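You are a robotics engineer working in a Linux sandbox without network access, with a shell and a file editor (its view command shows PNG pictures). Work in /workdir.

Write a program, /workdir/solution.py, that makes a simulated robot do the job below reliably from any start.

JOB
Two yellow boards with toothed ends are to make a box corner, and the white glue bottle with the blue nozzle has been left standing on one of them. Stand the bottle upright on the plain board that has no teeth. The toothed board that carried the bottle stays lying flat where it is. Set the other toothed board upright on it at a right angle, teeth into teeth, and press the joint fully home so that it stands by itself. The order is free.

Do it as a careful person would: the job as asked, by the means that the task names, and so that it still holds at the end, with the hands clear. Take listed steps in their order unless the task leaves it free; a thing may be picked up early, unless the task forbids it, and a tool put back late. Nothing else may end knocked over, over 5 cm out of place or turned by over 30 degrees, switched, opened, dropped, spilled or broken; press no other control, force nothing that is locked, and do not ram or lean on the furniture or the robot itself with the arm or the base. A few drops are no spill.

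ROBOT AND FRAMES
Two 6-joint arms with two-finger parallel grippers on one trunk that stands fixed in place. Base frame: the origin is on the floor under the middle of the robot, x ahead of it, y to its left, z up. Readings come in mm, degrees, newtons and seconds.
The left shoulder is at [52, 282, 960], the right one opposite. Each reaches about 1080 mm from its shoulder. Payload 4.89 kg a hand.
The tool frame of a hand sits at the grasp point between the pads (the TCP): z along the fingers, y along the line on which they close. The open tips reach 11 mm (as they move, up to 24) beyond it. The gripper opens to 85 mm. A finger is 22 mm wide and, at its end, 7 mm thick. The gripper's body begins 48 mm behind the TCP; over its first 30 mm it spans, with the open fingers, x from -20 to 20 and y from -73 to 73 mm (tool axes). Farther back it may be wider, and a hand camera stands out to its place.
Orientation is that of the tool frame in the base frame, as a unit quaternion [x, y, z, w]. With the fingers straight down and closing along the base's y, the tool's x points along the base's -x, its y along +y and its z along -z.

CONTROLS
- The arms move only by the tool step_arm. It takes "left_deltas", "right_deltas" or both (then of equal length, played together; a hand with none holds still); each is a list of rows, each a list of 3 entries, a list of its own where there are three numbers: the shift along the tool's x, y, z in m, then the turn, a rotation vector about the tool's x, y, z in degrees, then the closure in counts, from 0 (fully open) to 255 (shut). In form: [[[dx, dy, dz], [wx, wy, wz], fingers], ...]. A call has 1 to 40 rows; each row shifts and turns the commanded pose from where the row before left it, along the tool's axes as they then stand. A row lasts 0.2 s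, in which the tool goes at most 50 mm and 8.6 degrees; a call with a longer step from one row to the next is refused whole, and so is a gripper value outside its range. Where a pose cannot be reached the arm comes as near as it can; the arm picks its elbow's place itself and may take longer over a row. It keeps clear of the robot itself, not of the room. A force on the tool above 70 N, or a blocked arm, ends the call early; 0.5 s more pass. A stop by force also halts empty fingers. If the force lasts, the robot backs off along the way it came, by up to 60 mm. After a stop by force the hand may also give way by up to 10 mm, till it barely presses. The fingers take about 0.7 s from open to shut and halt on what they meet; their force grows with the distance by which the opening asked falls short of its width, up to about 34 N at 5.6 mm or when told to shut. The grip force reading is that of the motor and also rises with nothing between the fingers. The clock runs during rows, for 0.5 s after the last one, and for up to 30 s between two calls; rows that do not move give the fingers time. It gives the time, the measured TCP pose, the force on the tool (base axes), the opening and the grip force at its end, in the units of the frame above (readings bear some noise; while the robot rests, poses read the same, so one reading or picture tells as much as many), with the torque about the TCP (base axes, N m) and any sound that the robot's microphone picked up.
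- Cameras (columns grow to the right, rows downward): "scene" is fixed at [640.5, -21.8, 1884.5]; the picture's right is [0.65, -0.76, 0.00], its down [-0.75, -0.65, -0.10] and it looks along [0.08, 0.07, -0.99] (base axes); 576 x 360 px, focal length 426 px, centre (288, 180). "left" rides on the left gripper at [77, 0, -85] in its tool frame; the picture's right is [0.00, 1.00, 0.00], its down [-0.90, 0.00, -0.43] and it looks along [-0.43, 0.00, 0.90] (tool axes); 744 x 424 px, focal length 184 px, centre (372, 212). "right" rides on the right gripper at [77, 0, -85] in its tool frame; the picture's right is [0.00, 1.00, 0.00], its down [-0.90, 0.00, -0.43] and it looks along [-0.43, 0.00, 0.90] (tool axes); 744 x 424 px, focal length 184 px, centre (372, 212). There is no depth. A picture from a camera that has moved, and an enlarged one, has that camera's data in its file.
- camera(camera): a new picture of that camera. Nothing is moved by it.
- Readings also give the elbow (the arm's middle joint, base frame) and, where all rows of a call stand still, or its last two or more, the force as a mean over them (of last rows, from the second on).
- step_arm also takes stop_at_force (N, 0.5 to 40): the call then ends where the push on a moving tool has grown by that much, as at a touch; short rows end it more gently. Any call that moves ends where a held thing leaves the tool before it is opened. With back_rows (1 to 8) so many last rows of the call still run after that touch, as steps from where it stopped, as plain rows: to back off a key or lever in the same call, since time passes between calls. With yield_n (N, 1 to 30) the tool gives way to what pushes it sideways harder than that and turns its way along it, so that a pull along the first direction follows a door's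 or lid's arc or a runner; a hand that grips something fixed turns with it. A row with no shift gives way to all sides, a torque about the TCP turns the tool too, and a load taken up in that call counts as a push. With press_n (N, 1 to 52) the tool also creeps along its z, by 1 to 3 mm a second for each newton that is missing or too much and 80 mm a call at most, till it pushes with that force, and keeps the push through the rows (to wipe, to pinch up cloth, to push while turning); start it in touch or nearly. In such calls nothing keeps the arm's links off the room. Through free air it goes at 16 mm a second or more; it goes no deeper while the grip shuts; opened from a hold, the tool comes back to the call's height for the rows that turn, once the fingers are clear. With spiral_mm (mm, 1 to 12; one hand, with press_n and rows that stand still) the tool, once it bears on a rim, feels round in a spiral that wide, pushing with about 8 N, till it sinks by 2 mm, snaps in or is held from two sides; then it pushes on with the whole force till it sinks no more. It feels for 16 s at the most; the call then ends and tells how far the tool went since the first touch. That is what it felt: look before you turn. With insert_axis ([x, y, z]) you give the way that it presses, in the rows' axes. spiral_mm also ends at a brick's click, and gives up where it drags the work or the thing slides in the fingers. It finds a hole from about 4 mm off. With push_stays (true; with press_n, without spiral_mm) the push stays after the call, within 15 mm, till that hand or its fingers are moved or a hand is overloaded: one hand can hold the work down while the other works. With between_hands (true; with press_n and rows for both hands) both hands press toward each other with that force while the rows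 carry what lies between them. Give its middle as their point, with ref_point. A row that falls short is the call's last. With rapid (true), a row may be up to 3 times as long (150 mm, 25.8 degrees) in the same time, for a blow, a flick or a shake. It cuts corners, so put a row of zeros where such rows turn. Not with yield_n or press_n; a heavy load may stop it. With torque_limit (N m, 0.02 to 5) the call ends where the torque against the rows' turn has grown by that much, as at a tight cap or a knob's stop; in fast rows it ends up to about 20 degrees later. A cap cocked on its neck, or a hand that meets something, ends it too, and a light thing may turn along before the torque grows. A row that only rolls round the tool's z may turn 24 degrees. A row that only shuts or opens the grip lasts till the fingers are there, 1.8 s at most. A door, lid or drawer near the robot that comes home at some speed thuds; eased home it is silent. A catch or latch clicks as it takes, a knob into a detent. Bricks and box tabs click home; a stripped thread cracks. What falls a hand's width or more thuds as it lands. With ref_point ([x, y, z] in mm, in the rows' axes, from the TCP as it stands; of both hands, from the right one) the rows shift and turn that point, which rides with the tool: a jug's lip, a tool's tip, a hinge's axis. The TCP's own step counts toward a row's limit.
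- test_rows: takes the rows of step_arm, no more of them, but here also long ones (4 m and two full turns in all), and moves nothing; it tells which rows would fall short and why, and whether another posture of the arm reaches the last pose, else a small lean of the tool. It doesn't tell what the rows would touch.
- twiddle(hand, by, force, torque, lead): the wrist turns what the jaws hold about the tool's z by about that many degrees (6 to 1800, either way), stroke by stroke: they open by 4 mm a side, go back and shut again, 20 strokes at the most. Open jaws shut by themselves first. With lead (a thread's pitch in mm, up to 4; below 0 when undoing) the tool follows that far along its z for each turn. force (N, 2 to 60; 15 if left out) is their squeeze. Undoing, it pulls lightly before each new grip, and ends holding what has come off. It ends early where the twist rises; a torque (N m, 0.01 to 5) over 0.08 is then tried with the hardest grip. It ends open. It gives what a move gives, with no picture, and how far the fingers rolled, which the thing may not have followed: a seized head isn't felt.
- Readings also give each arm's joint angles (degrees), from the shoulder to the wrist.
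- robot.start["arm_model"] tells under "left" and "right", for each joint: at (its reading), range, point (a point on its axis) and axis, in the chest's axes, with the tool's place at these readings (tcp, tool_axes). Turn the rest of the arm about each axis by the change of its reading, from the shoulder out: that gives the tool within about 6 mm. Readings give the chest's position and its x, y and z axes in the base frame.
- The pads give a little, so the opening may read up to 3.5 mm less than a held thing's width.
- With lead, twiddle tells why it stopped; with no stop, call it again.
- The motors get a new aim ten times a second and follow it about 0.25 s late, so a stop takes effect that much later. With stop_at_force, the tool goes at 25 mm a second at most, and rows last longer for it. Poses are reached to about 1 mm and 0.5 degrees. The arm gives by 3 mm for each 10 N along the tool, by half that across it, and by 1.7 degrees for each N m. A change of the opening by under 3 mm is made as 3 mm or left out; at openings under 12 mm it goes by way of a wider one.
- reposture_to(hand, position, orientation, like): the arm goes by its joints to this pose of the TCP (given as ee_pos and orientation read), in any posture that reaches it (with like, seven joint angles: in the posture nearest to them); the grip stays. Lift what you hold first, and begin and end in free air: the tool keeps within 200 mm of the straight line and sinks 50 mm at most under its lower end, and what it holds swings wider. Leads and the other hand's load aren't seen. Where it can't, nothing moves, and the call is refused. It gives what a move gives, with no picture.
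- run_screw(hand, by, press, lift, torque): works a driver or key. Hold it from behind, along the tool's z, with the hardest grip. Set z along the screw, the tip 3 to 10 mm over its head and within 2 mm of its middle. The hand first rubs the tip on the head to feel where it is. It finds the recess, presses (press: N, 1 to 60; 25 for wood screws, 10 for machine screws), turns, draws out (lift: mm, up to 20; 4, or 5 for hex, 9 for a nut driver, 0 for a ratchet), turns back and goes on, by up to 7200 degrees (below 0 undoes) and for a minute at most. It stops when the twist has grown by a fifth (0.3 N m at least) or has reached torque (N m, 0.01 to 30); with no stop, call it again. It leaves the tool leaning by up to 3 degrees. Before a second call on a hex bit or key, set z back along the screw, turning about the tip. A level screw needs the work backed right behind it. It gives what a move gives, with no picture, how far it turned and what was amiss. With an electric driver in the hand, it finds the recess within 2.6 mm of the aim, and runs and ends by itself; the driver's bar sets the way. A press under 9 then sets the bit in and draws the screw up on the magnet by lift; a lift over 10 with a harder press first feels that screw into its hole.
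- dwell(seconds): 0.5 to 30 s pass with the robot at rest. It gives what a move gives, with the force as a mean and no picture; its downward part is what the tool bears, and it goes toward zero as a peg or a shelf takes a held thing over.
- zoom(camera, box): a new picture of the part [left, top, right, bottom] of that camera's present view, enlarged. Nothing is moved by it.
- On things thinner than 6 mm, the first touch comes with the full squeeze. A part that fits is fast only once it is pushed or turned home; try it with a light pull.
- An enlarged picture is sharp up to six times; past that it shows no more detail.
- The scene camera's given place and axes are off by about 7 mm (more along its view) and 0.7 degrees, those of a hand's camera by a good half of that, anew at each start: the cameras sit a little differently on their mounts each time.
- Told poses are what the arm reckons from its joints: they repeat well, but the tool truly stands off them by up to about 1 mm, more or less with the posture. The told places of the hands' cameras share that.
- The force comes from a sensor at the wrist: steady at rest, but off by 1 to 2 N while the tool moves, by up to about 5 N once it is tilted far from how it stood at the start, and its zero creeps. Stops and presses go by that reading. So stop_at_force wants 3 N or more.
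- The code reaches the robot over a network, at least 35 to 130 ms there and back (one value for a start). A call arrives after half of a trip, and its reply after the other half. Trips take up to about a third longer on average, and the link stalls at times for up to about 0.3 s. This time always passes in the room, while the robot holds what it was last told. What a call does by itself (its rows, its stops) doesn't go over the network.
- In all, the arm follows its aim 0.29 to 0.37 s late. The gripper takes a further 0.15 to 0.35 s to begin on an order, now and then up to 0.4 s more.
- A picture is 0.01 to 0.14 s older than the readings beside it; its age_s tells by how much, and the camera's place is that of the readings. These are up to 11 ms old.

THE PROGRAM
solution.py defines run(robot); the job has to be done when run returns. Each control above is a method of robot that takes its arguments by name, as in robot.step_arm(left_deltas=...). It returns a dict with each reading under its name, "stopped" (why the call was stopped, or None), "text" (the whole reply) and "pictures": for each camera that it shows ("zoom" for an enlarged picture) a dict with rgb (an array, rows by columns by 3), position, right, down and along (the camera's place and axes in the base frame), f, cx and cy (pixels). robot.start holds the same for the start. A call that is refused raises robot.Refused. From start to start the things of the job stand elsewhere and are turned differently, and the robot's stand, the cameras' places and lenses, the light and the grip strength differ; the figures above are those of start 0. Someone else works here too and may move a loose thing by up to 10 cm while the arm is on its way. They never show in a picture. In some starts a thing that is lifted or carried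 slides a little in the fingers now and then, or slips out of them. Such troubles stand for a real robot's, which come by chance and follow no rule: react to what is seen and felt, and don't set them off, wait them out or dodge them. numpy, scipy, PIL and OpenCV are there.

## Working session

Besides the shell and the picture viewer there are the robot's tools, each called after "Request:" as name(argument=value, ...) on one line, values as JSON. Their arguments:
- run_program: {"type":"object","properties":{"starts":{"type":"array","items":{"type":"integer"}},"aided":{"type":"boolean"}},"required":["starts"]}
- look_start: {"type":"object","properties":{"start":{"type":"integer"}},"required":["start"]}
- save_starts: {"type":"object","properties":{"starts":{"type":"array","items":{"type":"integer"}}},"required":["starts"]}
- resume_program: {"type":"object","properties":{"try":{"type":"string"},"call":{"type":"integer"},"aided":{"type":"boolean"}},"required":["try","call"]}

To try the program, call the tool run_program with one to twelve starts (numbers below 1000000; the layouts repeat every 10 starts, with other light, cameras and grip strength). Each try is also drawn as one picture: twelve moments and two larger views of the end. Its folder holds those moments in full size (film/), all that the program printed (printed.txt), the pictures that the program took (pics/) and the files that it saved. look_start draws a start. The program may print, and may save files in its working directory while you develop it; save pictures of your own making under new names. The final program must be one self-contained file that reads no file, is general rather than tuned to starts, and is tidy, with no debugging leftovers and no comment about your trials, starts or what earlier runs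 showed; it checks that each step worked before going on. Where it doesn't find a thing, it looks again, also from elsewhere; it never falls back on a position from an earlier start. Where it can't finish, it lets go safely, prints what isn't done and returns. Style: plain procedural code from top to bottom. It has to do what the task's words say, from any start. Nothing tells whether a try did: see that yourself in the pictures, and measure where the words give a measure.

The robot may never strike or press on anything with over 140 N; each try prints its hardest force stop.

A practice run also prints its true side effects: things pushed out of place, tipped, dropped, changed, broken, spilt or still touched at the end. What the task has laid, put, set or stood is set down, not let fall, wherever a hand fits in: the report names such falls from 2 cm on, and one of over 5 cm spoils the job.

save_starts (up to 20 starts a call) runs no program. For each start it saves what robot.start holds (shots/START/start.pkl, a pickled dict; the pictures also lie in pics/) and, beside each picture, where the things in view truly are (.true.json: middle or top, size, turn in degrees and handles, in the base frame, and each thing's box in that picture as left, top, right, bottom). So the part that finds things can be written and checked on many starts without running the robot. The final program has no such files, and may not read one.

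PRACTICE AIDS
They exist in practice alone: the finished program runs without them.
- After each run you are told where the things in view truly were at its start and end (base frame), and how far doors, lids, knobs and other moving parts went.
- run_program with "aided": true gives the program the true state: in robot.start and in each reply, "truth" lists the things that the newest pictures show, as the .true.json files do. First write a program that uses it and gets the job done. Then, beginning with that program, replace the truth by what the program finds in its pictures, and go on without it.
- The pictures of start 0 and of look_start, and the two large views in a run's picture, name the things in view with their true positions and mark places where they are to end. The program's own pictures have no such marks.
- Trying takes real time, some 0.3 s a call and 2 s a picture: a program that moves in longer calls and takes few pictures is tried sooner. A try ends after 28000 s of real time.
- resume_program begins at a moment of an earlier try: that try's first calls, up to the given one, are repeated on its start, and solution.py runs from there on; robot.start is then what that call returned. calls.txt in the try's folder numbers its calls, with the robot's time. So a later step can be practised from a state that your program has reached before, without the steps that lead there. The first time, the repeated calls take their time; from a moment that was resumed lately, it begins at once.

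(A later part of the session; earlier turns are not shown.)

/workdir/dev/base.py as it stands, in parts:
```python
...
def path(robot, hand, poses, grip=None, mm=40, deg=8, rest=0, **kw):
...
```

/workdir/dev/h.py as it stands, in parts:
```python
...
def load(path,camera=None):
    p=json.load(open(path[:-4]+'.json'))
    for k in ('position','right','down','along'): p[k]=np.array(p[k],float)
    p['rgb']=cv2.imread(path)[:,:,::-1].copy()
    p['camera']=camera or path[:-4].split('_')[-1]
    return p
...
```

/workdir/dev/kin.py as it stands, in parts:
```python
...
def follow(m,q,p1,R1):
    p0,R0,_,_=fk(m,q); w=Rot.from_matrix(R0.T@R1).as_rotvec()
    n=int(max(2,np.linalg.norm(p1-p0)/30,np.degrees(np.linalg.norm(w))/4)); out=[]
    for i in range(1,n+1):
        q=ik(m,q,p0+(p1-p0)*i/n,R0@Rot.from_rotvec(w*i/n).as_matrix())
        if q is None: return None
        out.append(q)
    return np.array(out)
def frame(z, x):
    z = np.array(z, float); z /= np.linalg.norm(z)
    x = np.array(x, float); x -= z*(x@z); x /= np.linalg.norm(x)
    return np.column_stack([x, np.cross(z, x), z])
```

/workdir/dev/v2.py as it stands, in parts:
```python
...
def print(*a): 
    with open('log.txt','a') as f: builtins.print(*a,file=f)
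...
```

```bash
cd /workdir && cat dev/servo.py dev/base.py dev/e1.py dev/mont.py dev/kin.py; sed -n 1,60p runs/012_start6/calls.txt | cut -c1-200
```

```text
def mate(pf, Rf):
    up = Rf[:,2]*np.sign(Rf[2,2])
    return np.column_stack([-Rf[:,0], -up, np.cross(Rf[:,0], up)])
def first_look(robot, pf, Rf, pu, Ru):
    wide = cam(robot,'left'); z = zoom(robot,'left',[286,130,458,228])
    G = grid(np.eye(3),[9,9,9],1.5)
    s,pf,Rf=slide([wide,z],TOOTHED,pf,Rf,G,[(0,0,a) for a in (-1,0,1)],others=[(TOOTHED,pu,Ru)],blur=1.5)
    s,pu,Ru=slide([wide,z],TOOTHED,pu,Ru,G,[(0,a,0) for a in (-1,0,1)],blur=1.5)
    pu,Ru,i=refine([wide,z],TOOTHED,pu,Ru,[5,5,5,1,1,1],[1.5,1,.5,.3],others=[(TOOTHED,pf,Rf)]); print(i)
    pf,Rf,i=refine([wide,z],TOOTHED,pf,Rf,[5,5,5,1,1,1],[1.5,1,.5,.3],others=[(TOOTHED,pu,Ru)]); print(i)
    return pf,Rf,pu,Ru
def look(robot,pf,Rf,pu,Ru):
    z = zoom(robot,'left',[286,130,458,228])
    pu,Ru,i=refine([z],TOOTHED,pu,Ru,[2,2,2,.3,.5,.5],[1.5,1,.5,.3],others=[(TOOTHED,pf,Rf)])
    pf,Rf,j=refine([z],TOOTHED,pf,Rf,[2,1,.1,.05,.05,.5],[2,1.5,1,.5,.3],others=[(TOOTHED,pu,Ru)])
    print('   look rel', (pu-pf)@Rf, 'ang', np.degrees(Rot.from_matrix(Ru@mate(pf,Rf).T).as_rotvec()), 'pu', pu, 'pf', pf, round(i['share'],2), round(j['share'],2))
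    return pf,Rf,pu,Ru
def shift(robot, d, w, pu, Ru, **kw):
    p0,R0 = pose('right'); c,C = S['cmd']['right']; Q = rot(w)
    r = move(robot,'right', c+d+(Q-np.eye(3))@(c-pu), Q@C, **kw)
    p1,R1 = pose('right')
    return p1+R1@R0.T@(pu-p0), R1@R0.T@Ru, r
import numpy as np, cv2, pickle
from scipy.spatial.transform import Rotation as Rot
np.set_printoptions(precision=2, suppress=True, linewidth=200)
S = {'cmd': {}, 'grip': {'left':0,'right':0}, 'truth': {}}
def keep(r):
    if 'left_ee_pos' in r: S['last'] = r
    for t in r.get('truth') or []:
        n = t['name'].replace('yellow pine ','')
        old = S['truth'].get(n)
        if old is None or old['centre'] != t['centre'] or old['yaw'] != t['yaw']:
            print('      truth', S['last']['time_s'], n, t['centre'], t['yaw'], t['tilt'], t['foot_top_z'])
        S['truth'][n] = t
    return r
def pose(hand):
    r = S['last']
    return np.array(r[hand+'_ee_pos'], float), Rot.from_quat(r[hand+'_orientation']).as_matrix()
def begin(robot):
    keep(robot.start)
    for h in ('left','right'): S['cmd'][h] = pose(h)
def frame(z, x):
    z = np.array(z, float); z /= np.linalg.norm(z)
    x = np.array(x, float); x -= z*(x@z); x /= np.linalg.norm(x)
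    return np.column_stack([x, np.cross(z, x), z])
def rot(v): return Rot.from_rotvec(np.radians(np.array(v,float))).as_matrix()
DOWN = frame([0,0,-1],[-1,0,0])
def rows_to(p0, R0, p1, R1, grip, mm=40, deg=8):
    w = Rot.from_matrix(R0.T@R1).as_rotvec()
    n = int(max(1, np.ceil(np.linalg.norm(p1-p0)/mm), np.ceil(np.degrees(np.linalg.norm(w))/deg)))
    rows = []
    for i in range(n):
        R = R0@Rot.from_rotvec(w*i/n).as_matrix()
        rows.append([(R.T@(p1-p0)/n/1000).tolist(), np.degrees(w/n).tolist(), int(grip)])
    return rows
def report(tag, hand, r):
    p, R = S['cmd'][hand]; p1, R1 = pose(hand)
    print(tag, hand, np.round(p,1), '->', p1, 'ang', np.round(np.degrees(Rot.from_matrix(R1@R.T).as_rotvec()),1), 'F', r[hand+'_ft_force'], 'T', r[hand+'_ft_torque'], 'w', r[hand+'_gripper_width'], r[hand+'_grasp_force'], 't', r['time_s'], (r['stopped'] or '')[:90], [l for l in r['text'].split('\n') if 'sound' in l or 'hear' in l or 'micro' in l])
def path(robot, hand, poses, grip=None, mm=40, deg=8, rest=0, **kw):
    if grip is not None: S['grip'][hand] = grip
    g = S['grip'][hand]
    rows = []; p0, R0 = S['cmd'][hand]
    for p, R in poses:
        p = np.array(p, float)
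        rows += rows_to(p0, R0, p, R, g, mm, deg); p0, R0 = p, R
    rows += [[[0,0,0],[0,0,0],g]]*rest
    S['cmd'][hand] = (p0, R0)
    for k in range(0, len(rows), 40):
        r = robot.step_arm(**{hand+'_deltas': rows[k:k+40]}, **kw); S['last'] = r
        if r['stopped']: break
    report('move', hand, r); keep(r)
    if r['stopped']: S['cmd'][hand] = pose(hand)
    return r
def move(robot, hand, p, R, grip=None, **kw):
    return path(robot, hand, [(p,R)], grip, **kw)
def hold(robot, hand, grip=None, n=1, **kw):
    return path(robot, hand, [], grip, rest=n, **kw)
def T(n): return np.array(S['truth'][n]['centre'], float)
def cam(robot, c): return keep(robot.camera(camera=c))['pictures'][c]
def zoom(robot, c, box): return keep(robot.zoom(camera=c, box=box))['pictures']['zoom']
def run(robot):
    begin(robot); S['grip']['right']=255
    j=np.array([747,-103,889.])
    RV = frame([0,-np.sin(np.radians(35)),-np.cos(np.radians(35))],[0,1,0])
    move(robot,'left',j+[0,78,140],RV,rest=2)
    cam(robot,'left')
    BOX=[292,104,452,195]
    def lk(pf,Rf,pu,Ru,first=False):
        z=zoom(robot,'left',BOX)
        if first:
            G = grid(np.eye(3),[6,6,6],1.5)
            s,pf,Rf=slide([z],TOOTHED,pf,Rf,G,others=[(TOOTHED,pu,Ru)],blur=2.5)
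            s,pu,Ru=slide([z],TOOTHED,pu,Ru,G,blur=2.5)
        pu,Ru,i=refine([z],TOOTHED,pu,Ru,[3,3,3,.3,.5,.5],[2,1.5,1,.5,.3],others=[(TOOTHED,pf,Rf)])
        pf,Rf,j=refine([z],TOOTHED,pf,Rf,[2,2,2,.3,.3,.5] if first else [2,1,.1,.05,.05,.5],[2,1.5,1,.5,.3],others=[(TOOTHED,pu,Ru)])
        return pf,Rf,pu,Ru
    pf=np.array([746.5,-103.4,879.5]); Rf=rot([0,0,180]); Ru=mate(pf,Rf); pu=pf+[0,0,26.3]
    pf,Rf,pu,Ru=lk(pf,Rf,pu,Ru,True)
    for x in (0,-.3,.3,-.6,.6,0,-.2,.2,-.45,.45,0,.9,-.9):
        for it in range(3):
            w = np.degrees(Rot.from_matrix(mate(pf,Rf)@Ru.T).as_rotvec())*(it==0)
            pu,Ru,r = shift(robot,pf+Rf@[x,3,21]-pu,w,pu,Ru,rest=2,mm=4)
            pf,Rf,pu,Ru=lk(pf,Rf,pu,Ru)
            h=(pu-pf)@Rf
            if it and abs(h[0]-x)<.2: break
        f0=np.array(r['right_ft_force'])
        pu,Ru,r = shift(robot,np.array([0,0,16-h[2]]),(0,0,0),pu,Ru,mm=1,rest=2)
        pf,Rf,pu,Ru=lk(pf,Rf,pu,Ru)
        builtins.print(x,'hover',h,'down',(pu-pf)@Rf,'ang',np.degrees(Rot.from_matrix(Ru@mate(pf,Rf).T).as_rotvec()),'F',np.array(r['right_ft_force'])-f0,'pf',pf)
        pu,Ru,r = shift(robot,np.array([0,0,5.5]),(0,0,0),pu,Ru,mm=2,rest=2)
        pf,Rf,pu,Ru=lk(pf,Rf,pu,Ru)
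import sys, cv2, numpy as np
out, cols = sys.argv[1], int(sys.argv[2])
ims=[cv2.imread(f) for f in sys.argv[3:]]
h=max(i.shape[0] for i in ims); w=max(i.shape[1] for i in ims)
T=[]
for f,i in zip(sys.argv[3:],ims):
    c=np.zeros((h,w,3),np.uint8); c[:i.shape[0],:i.shape[1]]=i
    cv2.putText(c,'/'.join(f.split('/')[-3:])[-40:],(5,15),0,0.5,(0,0,255),1); T.append(c)
while len(T)%cols: T.append(T[0]*0)
cv2.imwrite(out,np.vstack([np.hstack(T[k:k+cols]) for k in range(0,len(T),cols)]))
import numpy as np
from scipy.spatial.transform import Rotation as Rot
J=[0,1,3,4,5,6]
def fk(m,q,chest=np.array([0,0,960.])):
    R=np.eye(3); t=np.zeros(3); ax=[]; pt=[]
    for j,a in zip(J,q):
        w=np.array(m['axis'][j]); w=w/np.linalg.norm(w); p=np.array(m['point'][j])
        ax.append(R@w); pt.append(R@p+t+chest)
        Q=Rot.from_rotvec(w*np.radians(a-m['at'][j])).as_matrix()
        t=t+R@(p-Q@p); R=R@Q
    return R@np.array(m['tcp'])+t+chest, R@np.array(m['tool_axes']).T, np.array(ax), np.array(pt)
def ik(m,q,p,R):
    q=np.array(q,float)
    for i in range(60):
        p0,R0,ax,pt=fk(m,q)
        e=np.r_[(p-p0)/300,Rot.from_matrix(R@R0.T).as_rotvec()]
        if np.linalg.norm(e)<1e-4: return q
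        Jm=np.vstack([np.cross(ax,p0-pt).T/300,ax.T])
        d=np.linalg.solve(Jm.T@Jm+1e-5*np.eye(6),Jm.T@e)
        q+=np.degrees(d*min(1,0.3/np.abs(d).max()))
    return None
def follow(m,q,p1,R1):
    p0,R0,_,_=fk(m,q); w=Rot.from_matrix(R0.T@R1).as_rotvec()
    n=int(max(2,np.linalg.norm(p1-p0)/30,np.degrees(np.linalg.norm(w))/4)); out=[]
    for i in range(1,n+1):
        q=ik(m,q,p0+(p1-p0)*i/n,R0@Rot.from_rotvec(w*i/n).as_matrix())
        if q is None: return None
        out.append(q)
    return np.array(out)
def frame(z, x):
    z = np.array(z, float); z /= np.linalg.norm(z)
    x = np.array(x, float); x -= z*(x@z); x /= np.linalg.norm(x)
    return np.column_stack([x, np.cross(z, x), z])
1 2.0 s step_arm
2 3.8 s step_arm
3 3.9 s camera
4 4.0 s camera
5 4.2 s camera
6 4.3 s zoom
7 7.9 s step_arm
8 8.1 s camera
9 8.2 s zoom
10 10.4 s step_arm
11 10.6 s camera
12 12.2 s step_arm
13 12.3 s camera
14 14.5 s step_arm
15 14.7 s camera
16 16.5 s step_arm
17 16.6 s camera
18 18.2 s step_arm
19 18.4 s camera
20 20.4 s step_arm
21 20.5 s camera
22 22.1 s step_arm
23 22.3 s camera
24 23.9 s step_arm
25 24.0 s camera
26 26.1 s step_arm
27 26.2 s camera
28 28.2 s step_arm
29 28.3 s camera
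30 30.4 s step_arm
31 30.5 s camera
32 32.5 s step_arm
33 34.4 s step_arm
34 36.4 s step_arm
35 36.5 s camera
36 38.3 s step_arm
37 38.4 s camera
38 38.6 s zoom
39 41.4 s step_arm
40 41.5 s zoom
41 45.1 s step_arm
42 45.3 s zoom
43 49.3 s step_arm
44 49.4 s camera
45 56.3 s step_arm
46 56.4 s camera
47 58.4 s step_arm
48 58.5 s camera
49 60.6 s step_arm
50 60.7 s camera
51 63.5 s step_arm
52 65.1 s step_arm
53 65.2 s camera
54 70.3 s step_arm
55 70.4 s camera
56 70.5 s camera
57 71.8 s step_arm
58 74.4 s step_arm
59 74.5 s camera
60 75.7 s step_arm
```

View /workdir/start0/pics/000_scene.png

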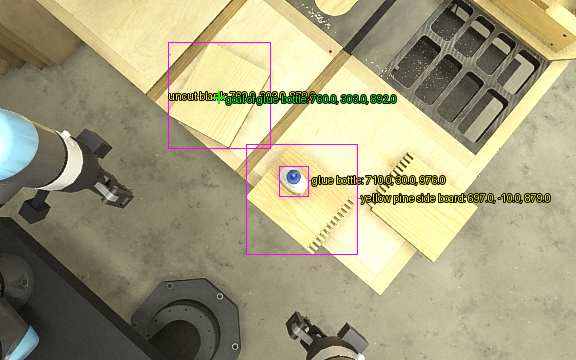

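```bash
cd /workdir && ls runs/012_start6 runs/012_start6/film; cat runs/012_start6/printed.txt | tail -30; cat runs/013_start12/printed.txt | tail -30
```

```text
runs/012_start6:
calls.txt
film
film.png
log.txt
pics
printed.txt
solution.py

runs/012_start6/film:
00_0s.png
01_10s.png
02_22s.png
03_28s.png
04_41s.png
05_56s.png
06_70s.png
07_81s.png
08_92s.png
09_97s.png
10_111s.png
11_124s.png
bottle [864.0, 330.0, 976.0] 0
tries 1
press [-0.6, -6.5, 27.2] True [871.0, 1076.0] None
False [870.0, 1075.0]
palm [-0.8, -0.5, 3.4] [747.4, -57.5, 1027.7] False [870.0, 1075.0] stopped in row 21 (right hand): the force on the tool changed by as much as was asked (hand on the other arm); the commanded pose now lies on the row's line, as far along as the tool got
False [870.0, 1075.0]
0 hover [-0.09  3.02 21.02] down [-0.54  2.79 16.27] ang [ 0.14 -0.03 -0.16] F [ 0.  -0.4  0.1] pf [ 745.94 -103.14  879.73]
-0.3 hover [ 0.05  2.94 21.22] down [-0.23  2.96 15.63] ang [-0.12  0.33 -0.06] F [0.1 0.  0.4] pf [ 746.   -103.23  879.72]
0.3 hover [ 0.79  2.89 21.15] down [ 0.89  2.38 19.49] ang [-0.12 -0.04  0.28] F [2.7 0.4 8.8] pf [ 745.94 -103.54  879.73]
-0.6 hover [-1.15  3.14 21.12] down [-1.07  3.1  19.33] ang [0.02 0.23 0.12] F [2.5 0.  7.2] pf [ 745.89 -102.96  879.72]
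0.6 hover [ 0.44  2.43 20.97] down [ 1.21  2.47 19.32] ang [-0.03  0.36 -0.58] F [2.  0.  7.1] pf [ 745.96 -103.2   879.71]
0 hover [ 0.13  2.67 21.2 ] down [-0.11  2.84 15.29] ang [-0.22  0.13  0.03] F [0.1 0.  0. ] pf [ 745.79 -103.26  879.71]
-0.2 hover [ 0.28  3.04 20.97] down [-0.07  3.05 15.46] ang [-0.13 -0.4   0.13] F [0.1 0.  0.9] pf [ 745.73 -103.27  879.7 ]
0.2 hover [ 0.05  3.42 21.32] down [-0.35  3.93 15.85] ang [0.07 0.13 0.07] F [ 0.3 -0.4  0.4] pf [ 745.78 -102.85  879.7 ]
-0.45 hover [-0.47  2.64 20.82] down [-0.45  2.61 15.77] ang [0.05 0.13 0.01] F [0.2 0.1 0.4] pf [ 746.   -103.22  879.69]
0.45 hover [ 0.19  2.8  20.74] down [-0.14  3.24 16.68] ang [ 0.02  0.1  -0.08] F [0.1 0.  0.6] pf [ 746.35 -102.84  879.66]
0 hover [-0.25  2.02 21.43] down [-0.38  2.02 16.19] ang [ 0.1  -0.31 -0.01] F [0.1 0.  0.5] pf [ 746.09 -103.22  879.67]
0.9 hover [ 0.73  2.46 20.92] down [ 1.52  2.66 19.35] ang [-0.04  0.3  -0.16] F [0.5 0.3 7.4] pf [ 746.36 -103.15  879.66]
-0.9 hover [-1.19  2.34 21.14] down [-1.12  2.27 19.44] ang [-0.08  0.27 -0.01] F [0.4 0.2 7.5] pf [ 746.32 -103.15  879.65]
```

View /workdir/runs/012_start6/film.png

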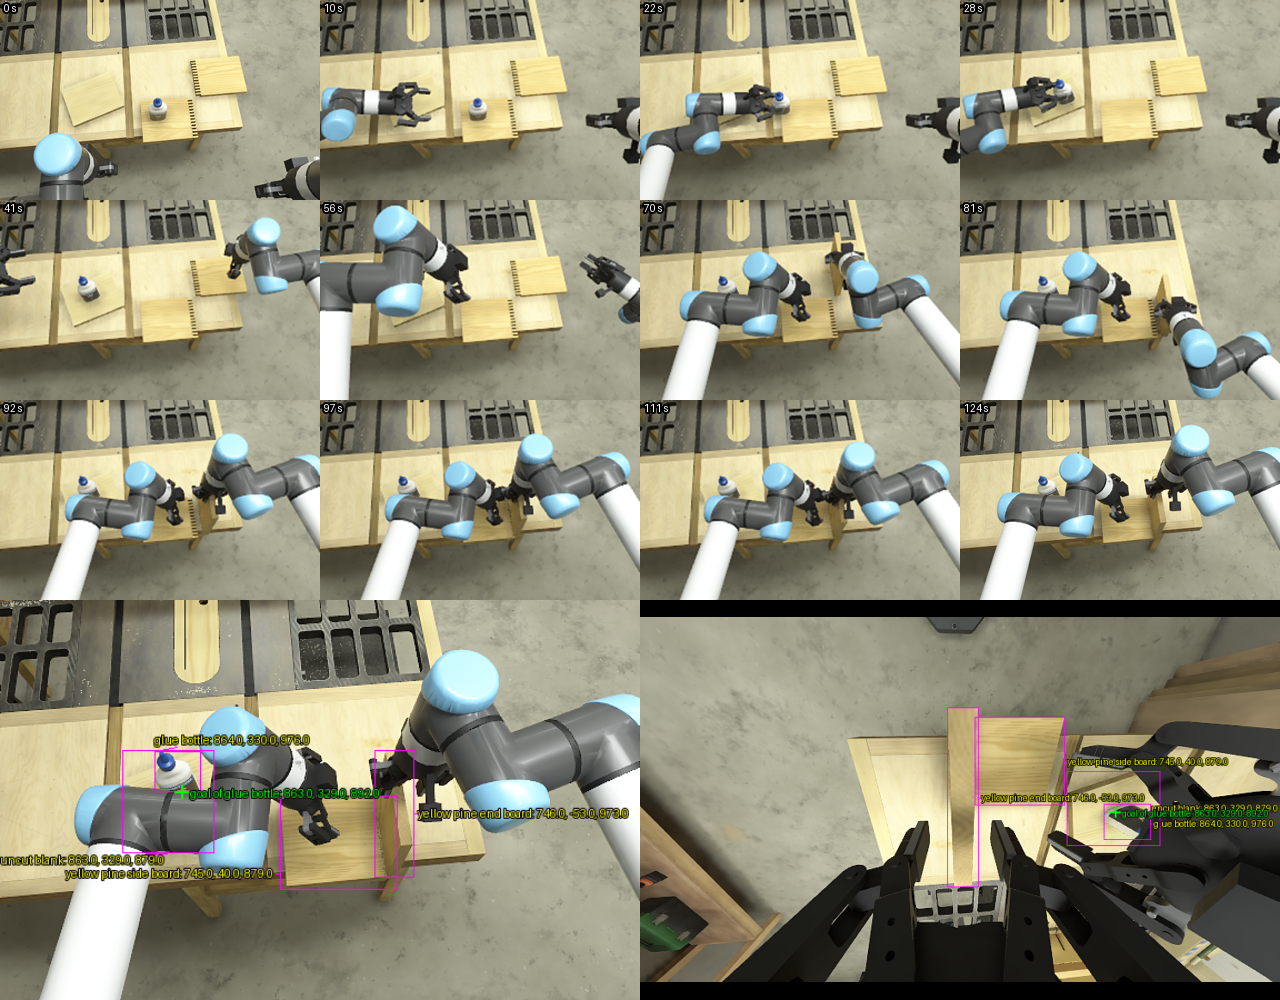

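```bash
cd /workdir && cut -c1-260 runs/012_start6/log.txt | grep -v "^{" | head -90
```

```text
      truth 0.0 glue bottle [760.0, 80.0, 976.0] -90.0 0 [889.0, 1064.0]
      truth 0.0 uncut blank [863.0, 329.0, 879.0] 109.0 0 [870.0, 889.0]
      truth 0.0 side board [747.0, 40.0, 879.0] -90.0 0 [870.0, 889.0]
move right [ 620. -250. 1200.] -> [ 619.8 -250.4 1200. ] ang [-0.1  0.2  0.1] F [1.7, -1.6, -0.4] T [0.2, 0.21, 0.06] w 85.1 0.1 t 2.0  []
      truth 2.0 end board [915.0, -183.0, 879.0] 90.0 90 [870.0, 889.0]
move left [ 600.  220. 1230.] -> [ 600.1  220.2 1230. ] ang [ 0.  -0.  -0.1] F [-0.3, 1.4, -1.0] T [-0.17, -0.1, -0.07] w 85.1 0.1 t 3.8  []
move left [ 750.  200. 1180.] -> [ 750.2  200.  1179.9] ang [ 0.2 -0.2  0. ] F [-1.0, 0.5, 1.1] T [0.06, -0.1, 0.05] w 85.1 0.0 t 7.9  []
move left [ 760.   245.7 1049.1] -> [ 760.3  245.9 1049. ] ang [ 0.  -0.   0.1] F [-0.7, 1.0, 1.7] T [0.24, -0.05, 0.02] w 85.1 0.0 t 10.4  []
move left [760.  156.5 986.7] -> [760.3 156.4 986.8] ang [-0.1 -0.  -0. ] F [-0.5, 0.6, 2.1] T [0.34, -0.03, 0.01] w 85.1 0.0 t 12.2  []
move left [760.  86. 961.] -> [760.8  86.5 961.3] ang [ 0.   0.  -0.1] F [-1.0, 1.4, 2.0] T [0.3, -0.05, 0.06] w 85.1 0.1 t 14.5  []
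move left [760.  86. 961.] -> [760.8  86.7 961.3] ang [-0.1 -0.  -0. ] F [-0.7, 1.3, 2.0] T [0.31, -0.04, 0.01] w 41.3 43.4 t 16.5  []
move left [760.  86. 973.] -> [760.7  86.4 972.8] ang [-0.   0.1 -0. ] F [-0.9, 0.5, -1.3] T [0.27, -0.06, 0.07] w 41.3 43.8 t 18.2  []
      truth 18.2 glue bottle [760.0, 80.0, 988.0] -90.0 0 [900.0, 1075.0]
move left [786.8 150.7 973. ] -> [787.6 150.9 974.1] ang [-0.3 -0.  -0.1] F [-1.5, -1.0, 3.5] T [0.01, -0.02, 0.07] w 41.9 43.4 t 20.4  []
      truth 20.4 glue bottle [788.0, 140.0, 976.0] -89.0 0 [889.0, 1064.0]
move left [786.8 150.7 985. ] -> [787.5 151.5 984.8] ang [ 0.  -0.1 -0. ] F [-1.0, 1.2, -0.6] T [0.16, -0.07, 0.06] w 41.3 43.8 t 22.1  []
      truth 22.1 glue bottle [788.0, 139.0, 977.0] -86.0 0 [889.0, 1064.0]
move left [786.8 150.7 997. ] -> [787.6 151.3 996.6] ang [ 0.  -0.1 -0. ] F [-0.8, 1.0, -1.7] T [0.2, -0.03, 0.01] w 41.3 43.3 t 23.9  []
      truth 23.9 glue bottle [788.0, 139.0, 988.0] -86.0 0 [901.0, 1076.0]
move left [812.5 215.8 997. ] -> [813.  216.8 996.7] ang [ 0.2  0.  -0.2] F [-0.9, 0.5, -2.0] T [0.17, -0.02, 0.03] w 41.3 44.2 t 26.1  []
      truth 26.1 glue bottle [815.0, 205.0, 988.0] -81.0 0 [901.0, 1076.0]
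move left [837.7 281.1 997. ] -> [838.  281.6 996.5] ang [-0.1 -0.1 -0.1] F [-1.9, 0.3, -2.4] T [0.14, -0.09, 0.18] w 41.3 43.4 t 28.2  []
      truth 28.2 glue bottle [841.0, 270.0, 988.0] -75.0 0 [901.0, 1076.0]
move left [859.7 340.1 997. ] -> [860.2 340.5 997.1] ang [0.2 0.1 0.2] F [-1.1, 0.8, -3.0] T [0.05, -0.04, 0.04] w 41.3 43.0 t 30.4  []
      truth 30.4 glue bottle [864.0, 329.0, 989.0] -70.0 0 [901.0, 1076.0]
move left [859.7 340.1 975. ] -> [860.2 341.2 984.9] ang [ 0.1 -0.2  0.2] F [-0.5, 0.3, 1.1] T [0.17, -0.06, 0.05] w 41.3 43.7 t 32.5 stopped in row 7 (left hand): the force on the tool changed by as much as was asked; the c []
      truth 32.5 glue bottle [864.0, 330.0, 976.0] -70.0 0 [889.0, 1064.0]
move left [860.2 341.2 984.9] -> [860.2 341.2 984.8] ang [ 0.  -0.   0.1] F [-1.2, 0.5, 0.8] T [0.18, 0.0, 0.07] w 84.8 0.1 t 34.4  []
move left [ 822.   437.2 1022.5] -> [ 822.3  437.1 1022.3] ang [0. 0. 0.] F [-0.9, 0.0, -0.3] T [0.07, -0.07, 0.05] w 84.8 0.1 t 36.4  []
move left [ 822.   437.2 1222.5] -> [ 822.6  437.  1222.5] ang [ 0.1  0.1 -0.1] F [-1.7, 0.4, -0.1] T [0.06, -0.08, 0.11] w 84.8 0.1 t 38.3  []
move right [ 895.  -203.  1029.5] -> [ 894.3 -202.9 1028.4] ang [-0.   0.1  0.1] F [1.0, -1.4, -0.2] T [0.19, 0.11, 0.04] w 85.1 0.1 t 41.4  []
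move right [ 855.  -332.5 1049.5] -> [ 854.7 -332.9 1049.7] ang [-0.  -0.   0.1] F [3.3, -1.8, -1.9] T [0.2, 0.13, 0.13] w 52.5 0.0 t 45.1  []
move right [ 895.  -342.5  999.5] -> [ 895.3 -342.4 1000.1] ang [-0.4  0.1  0. ] F [-1.0, -0.9, -2.5] T [0.25, -0.2, -0.06] w 52.5 0.0 t 49.3  []
move left [ 747.  117. 1219.] -> [ 746.2  117.1 1218.8] ang [ 0.  -0.1 -0.2] F [-0.9, 0.1, 1.2] T [0.07, -0.1, 0.03] w 84.8 0.1 t 56.3  []
move left [ 747.   57. 1059.] -> [ 745.7   57.  1059.3] ang [ 0.  -0.1 -0.2] F [-1.0, 0.2, 1.7] T [0.09, -0.12, 0.05] w 84.8 0.1 t 58.4  []
move right [ 915.  -317.5  879.5] -> [ 915.2 -317.6  879.5] ang [-0.3 -0.1 -0. ] F [-0.7, -0.2, -1.9] T [0.21, -0.13, -0.11] w 52.5 0.0 t 60.6  []
move right [ 915.  -272.5  879.5] -> [ 914.8 -273.6  879.9] ang [-0.3 -0.1 -0. ] F [-0.7, -1.0, -2.2] T [0.23, -0.19, -0.03] w 52.0 0.0 t 63.5  []
move right [ 915.  -272.5  879.5] -> [ 914.8 -273.6  879.5] ang [-0.3  0.   0. ] F [-1.0, -0.9, -1.9] T [0.26, -0.1, -0.06] w 18.9 43.6 t 65.1  []
      truth 65.1 end board [915.0, -182.0, 880.0] -82.0 90 [870.0, 889.0]
      truth 65.1 end board [915.0, -182.0, 880.0] -62.0 90 [870.0, 889.0]
move right [ 915.  -83. 1066.] -> [ 914.2  -83.1 1067.4] ang [-0.3 -0.   0.1] F [4.1, -2.2, 0.8] T [0.24, 0.05, 0.15] w 18.9 43.3 t 70.3  []
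      truth 70.3 end board [915.0, -84.0, 972.0] -90.0 1 [870.0, 1075.0]
move right [ 915.  -83. 1070.] -> [ 914.4  -83.  1069. ] ang [-0.3  0.2  0.1] F [3.0, -2.2, -5.2] T [0.25, 0.14, 0.17] w 18.9 44.0 t 71.8  []
      truth 71.8 end board [915.0, -84.0, 974.0] -90.0 1 [871.0, 1077.0]
move right [ 825.   -84.1 1070. ] -> [ 824.1  -84.1 1070. ] ang [-0.3 -0.2  0. ] F [6.1, -1.7, 1.4] T [0.3, 0.17, 0.11] w 18.9 43.7 t 74.4  []
      truth 74.4 end board [842.0, -85.0, 973.0] -90.0 0 [870.0, 1075.0]
move right [ 825.   -84.1 1074. ] -> [ 824.3  -84.3 1071.9] ang [-0.3  0.3  0.1] F [3.2, -1.8, -5.3] T [0.21, 0.23, 0.13] w 18.9 44.5 t 75.7  []
      truth 75.7 end board [842.0, -85.0, 974.0] -90.0 1 [871.0, 1077.0]
move right [ 735.  -85. 1074.] -> [ 733.4  -85.7 1073.4] ang [-0.3  0.2  0.1] F [3.5, -1.5, -4.9] T [0.17, 0.32, 0.09] w 18.9 43.8 t 78.4  []
      truth 78.4 end board [751.0, -86.0, 976.0] -90.0 0 [873.0, 1078.0]
move right [ 731.  -85. 1074.] -> [ 729.6  -85.  1073.1] ang [-0.3  0.2  0.1] F [3.7, -2.3, -4.8] T [0.26, 0.34, 0.18] w 18.9 43.5 t 79.7  []
      truth 79.7 end board [747.0, -86.0, 975.0] -90.0 0 [873.0, 1078.0]
move right [ 731.  -85. 1064.] -> [ 729.4  -85.4 1070.2] ang [-0.3 -0.   0.1] F [3.2, -2.1, -3.8] T [0.24, 0.28, 0.17] w 18.9 43.8 t 81.4 stopped in row 5 (right hand): the force on the tool changed by as much as was asked; the  []
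      truth 81.4 end board [747.0, -86.0, 972.0] -90.0 0 [870.0, 1075.0]
move right [ 729.4  -85.4 1070.2] -> [ 729.4  -85.4 1070.2] ang [0. 0. 0.] F [3.5, -2.3, -1.0] T [0.26, 0.23, 0.18] w 35.5 0.0 t 82.8  []
      truth 82.8 end board [747.0, -87.0, 972.0] -90.0 0 [870.0, 1075.0]
move right [ 747.   -87.  1044.5] -> [ 747.4  -86.8 1044.2] ang [ 0.  -0.1  0.1] F [-0.5, -0.1, -0.4] T [0.0, -0.06, 0.02] w 35.5 0.0 t 86.5  []
move right [ 747.   -87.  1044.5] -> [ 747.4  -86.8 1044.3] ang [ 0.  -0.1  0.1] F [-0.8, -0.1, -0.1] T [-0.01, -0.19, -0.01] w 18.9 43.3 t 88.4  []
move left [ 747.   12. 1008.] -> [ 745.4   11.8 1008.5] ang [ 0.  -0.1 -0.2] F [-0.2, -0.1, 1.6] T [0.09, -0.02, -0.02] w 84.8 0.1 t 90.1  []
move right [ 747.   -87.  1070.5] -> [ 747.5  -86.7 1070.2] ang [ 0.  -0.1  0.1] F [0.1, -0.5, -4.7] T [0.05, 0.02, -0.01] w 18.9 43.6 t 92.4  []
      truth 92.4 end board [747.0, -87.0, 998.0] -90.0 0 [896.0, 1101.0]
move right [ 747.  -53. 1071.] -> [ 747.5  -52.7 1070.4] ang [ 0.  -0.1  0.1] F [0.1, -0.2, -3.9] T [0.03, 0.01, 0.0] w 18.9 43.7 t 94.9  []
      truth 94.9 end board [747.0, -53.0, 999.0] -90.0 0 [896.0, 1101.0]
   look rel [ 0.19  0.1  26.53] ang [ 0.   -0.37  0.19] pu [747.04 -53.9  908.46] pf [747.31 -53.85 881.92] 0.89 0.86
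TRY 0
move right [ 748.2  -53.7 1068.5] -> [ 748.9  -52.9 1068.2] ang [ 0.1  0.2 -0.3] F [0.2, -0.3, -3.8] T [0.02, 0.03, 0.03] w 18.9 43.8 t 97.4  []
      truth 97.4 end board [748.0, -53.0, 996.0] -90.0 1 [893.0, 1099.0]
   look rel [ 0.43 -0.2  24.47] ang [ 0.13  0.29 -0.4 ] pu [746.77 -53.67 906.39] pf [747.28 -53.92 881.92] 0.84 0.85
move right [ 747.9  -54.3 1065.5] -> [ 748.   -54.  1065.5] ang [ 0.2 -0.1 -0.1] F [0.4, -0.6, -3.4] T [0.1, 0.05, 0.02] w 18.9 43.8 t 99.1  []
      truth 99.1 end board [748.0, -54.0, 994.0] -90.0 0 [891.0, 1096.0]
   look rel [-0.17  0.55 21.69] ang [ 0.15 -0.23  0.12] pu [747.42 -54.5  903.61] pf [747.32 -53.99 881.92] 0.93 0.89
move right [ 747.9  -54.3 1061.3] -> [ 748.4  -54.3 1063.1] ang [ 0.4 -0.2  0. ] F [-0.9, -1.8, 0.4] T [0.29, -0.05, 0.04] w 18.9 43.5 t 101.8  []
      truth 101.8 end board [748.0, -54.0, 991.0] -90.0 0 [889.0, 1094.0]
   look rel [-0.63  0.54 19.58] ang [ 0.26 -0.34  0.13] pu [747.95 -54.71 901.53] pf [747.38 -54.19 881.95] 0.84 0.92
SWEEP
move right [ 745.2  -54.3 1061.3] -> [ 746.1  -54.6 1061.7] ang [ 0.4  0.  -0.1] F [0.2, -2.4, -1.9] T [0.31, -0.01, 0.0] w 18.9 43.6 t 104.7  []
      truth 104.7 side board [746.0, 40.0, 879.0] -91.0 0 [870.0, 889.0]
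      truth 104.7 end board [745.0, -54.0, 990.0] -90.0 0 [887.0, 1092.0]
      truth 104.7 end board [746.0, -54.0, 990.0] -90.0 0 [887.0, 1092.0]
   look rel [-0.05  0.94 17.64] ang [0.31 0.01 0.48] pu [745.34 -55.11 899.59] pf [745.36 -54.2  881.96] 0.83 0.73
move right [ 745.2  -54.3 1046.7] -> [ 745.5  -55.6 1050. ] ang [ 1.2 -0.2 -0.1] F [0.0, -6.1, 4.4] T [0.86, -0.01, 0.02] w 18.9 43.7 t 108.2  []
      truth 108.2 side board [746.0, 41.0, 879.0] -90.0 0 [870.0, 889.0]
      truth 108.2 end board [745.0, -54.0, 978.0] -90.0 1 [876.0, 1081.0]
   look rel [0.02 0.23 5.91] ang [ 1.1  -0.18  0.46] pu [745.38 -53.57 887.87] pf [745.42 -53.35 881.96] 0.97 0.71
move right [ 745.2  -54.3 1030.7] -> [ 745.9  -55.6 1045.4] ang [ 1.5 -0.4 -0.1] F [-0.6, -6.5, 27.2] T [1.07, 0.35, -0.08] w 18.9 44.1 t 111.4  ['heard: snap']
      truth 111.4 side board [746.0, 41.0, 880.0] -90.0 0 [870.0, 889.0]
      truth 111.4 end board [746.0, -54.0, 974.0] -90.0 1 [871.0, 1076.0]
move right [ 745.9  -55.6 1045.4] -> [ 745.8  -56.8 1045.4] ang [0.5 0.1 0. ] F [0.5, -5.0, -1.3] T [0.37, 0.05, -0.01] w 18.9 43.8 t 113.6  []
      truth 113.6 side board [745.0, 41.0, 883.0] -90.0 1 [870.0, 895.0]
      truth 113.6 end board [745.0, -55.0, 974.0] -90.0 1 [871.0, 1076.0]
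```

```bash
cd /workdir && cat > dev/t8.py <<'E'
import sys; sys.path.insert(0,'dev')
from kin import *; import pickle
np.set_printoptions(precision=0,suppress=True,linewidth=200)
S=pickle.load(open('shots/6/start.pkl','rb')); m=S['arm_model']['right']
q0=np.array(S['right_joint angles'])[J]
print([m['range'][j] for j in J])
for t in (0,10,20):
  for x in (747,815,865,915,960):
    for y in (-86,-186):
        R=frame([np.sin(np.radians(t)),0,-np.cos(np.radians(t))],[-1,0,0])
        o=follow(m,q0,np.array([x,y,1045.]),R)
        print(t,x,y,None if o is None else o[-1])
E
python3 dev/t8.py; sed -n 1,200p dev/t7.py | head -50
```

```text
[[-170.0, 170.0], [-95.0, 112.0], [2.0, 164.0], [-66.0, 273.0], [-170.0, 170.0], [-175.0, 175.0]]
0 747 -86 [16. 38. 54. 91. 90. 16.]
0 747 -186 [ 8. 32. 63. 95. 90.  8.]
0 815 -86 [15. 50. 32. 82. 90. 15.]
0 815 -186 [ 7. 43. 45. 88. 90.  7.]
0 865 -86 None
0 865 -186 [ 7. 54. 25. 79. 90.  7.]
0 915 -86 None
0 915 -186 None
0 960 -86 None
0 960 -186 None
10 747 -86 [ 17.  32.  65. 107.  93.  17.]
10 747 -186 [  9.  26.  74. 111.  92.   9.]
10 815 -86 [ 15.  42.  49. 101.  93.  15.]
10 815 -186 [  8.  36.  60. 105.  91.   8.]
10 865 -86 [14. 52. 32. 93. 92. 14.]
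10 865 -186 [  7.  44.  46. 100.  91.   7.]
10 915 -86 None
10 915 -186 [ 7. 56. 25. 90. 91.  7.]
10 960 -86 None
10 960 -186 None
20 747 -86 [ 18.  28.  75. 123.  96.  17.]
20 747 -186 [  9.  23.  84. 127.  93.   9.]
20 815 -86 [ 16.  37.  62. 118.  95.  15.]
20 815 -186 [  8.  31.  71. 122.  93.   8.]
20 865 -86 [ 15.  45.  49. 113.  95.  14.]
20 865 -186 [  8.  39.  59. 118.  93.   7.]
20 915 -86 [ 14.  54.  31. 105.  95.  13.]
20 915 -186 [  7.  47.  45. 112.  92.   7.]
20 960 -86 None
20 960 -186 [  7.  57.  26. 103.  92.   7.]
from h import *
import pickle
g=lib(); globals().update({k:v for k,v in g.items() if not k.startswith('__')})
M=pickle.load(open('mounts.pkl','rb'))
for run in M:
    s=int(run.split('start')[1]); T=truth(s); R='/workdir/runs/%s/pics/'%run
    forget_everything(); KNOWN['left']=M[run]; tr=np.array(T['glue bottle']['centre'])*[1,1,0]+[0,0,889]
    out=run; V=[]
    for n in ('004_right','005_left','008_left','012_left','014_left'):
        pic=corrected(load(R+n+'.png')); t=time.time(); foot,view=spot_bottle(pic,889)
        out+=' '+(str(np.round(foot-tr)) if foot is not None else 'None'); V.append(view)
    foot,lean,mis=fit_blue([v for v in V[2:4] if v],tr+3,[30,30,30,.5,.5])
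    print(out,'two',foot-tr,round(mis,1),'az',[bottle_azimuth([V[k][0] for k in ks],foot) for ks in ([1],[2],[3],[1,2,3])],round(time.time()-t,2))
    lefts=[f for f in sorted(glob.glob(R+'*left.png'))][6:]
    log=[l for l in open('/workdir/runs/%s/log.txt'%run) if 'glue' in l]
    print('   truth',[re.findall(r'\] (-?[\d.]+) (\d+) \[(\d+)',l)[0][1:] for l in log])
    rel=None; out=''
    for f in lefts[:-8]:
        pic=corrected(load(f)); A=np.column_stack([pic['right'],pic['down'],pic['along']])
        if rel is not None: foot=pic['position']+A@rel
        c=project(pic,foot+148*UP); P=blue_patches(pic)
        o=max(P,key=lambda o:len(o)-np.linalg.norm(o.mean(0)-c))
        foot,lean,mis=fit_blue([(pic,o)],foot,[15,15,15,4,4]); rel=(foot-pic['position'])@A
        out+=' (%.0f %.1f %.1f)'%(np.hypot(*lean),foot[2],mis)
    print('   seen',out)
```

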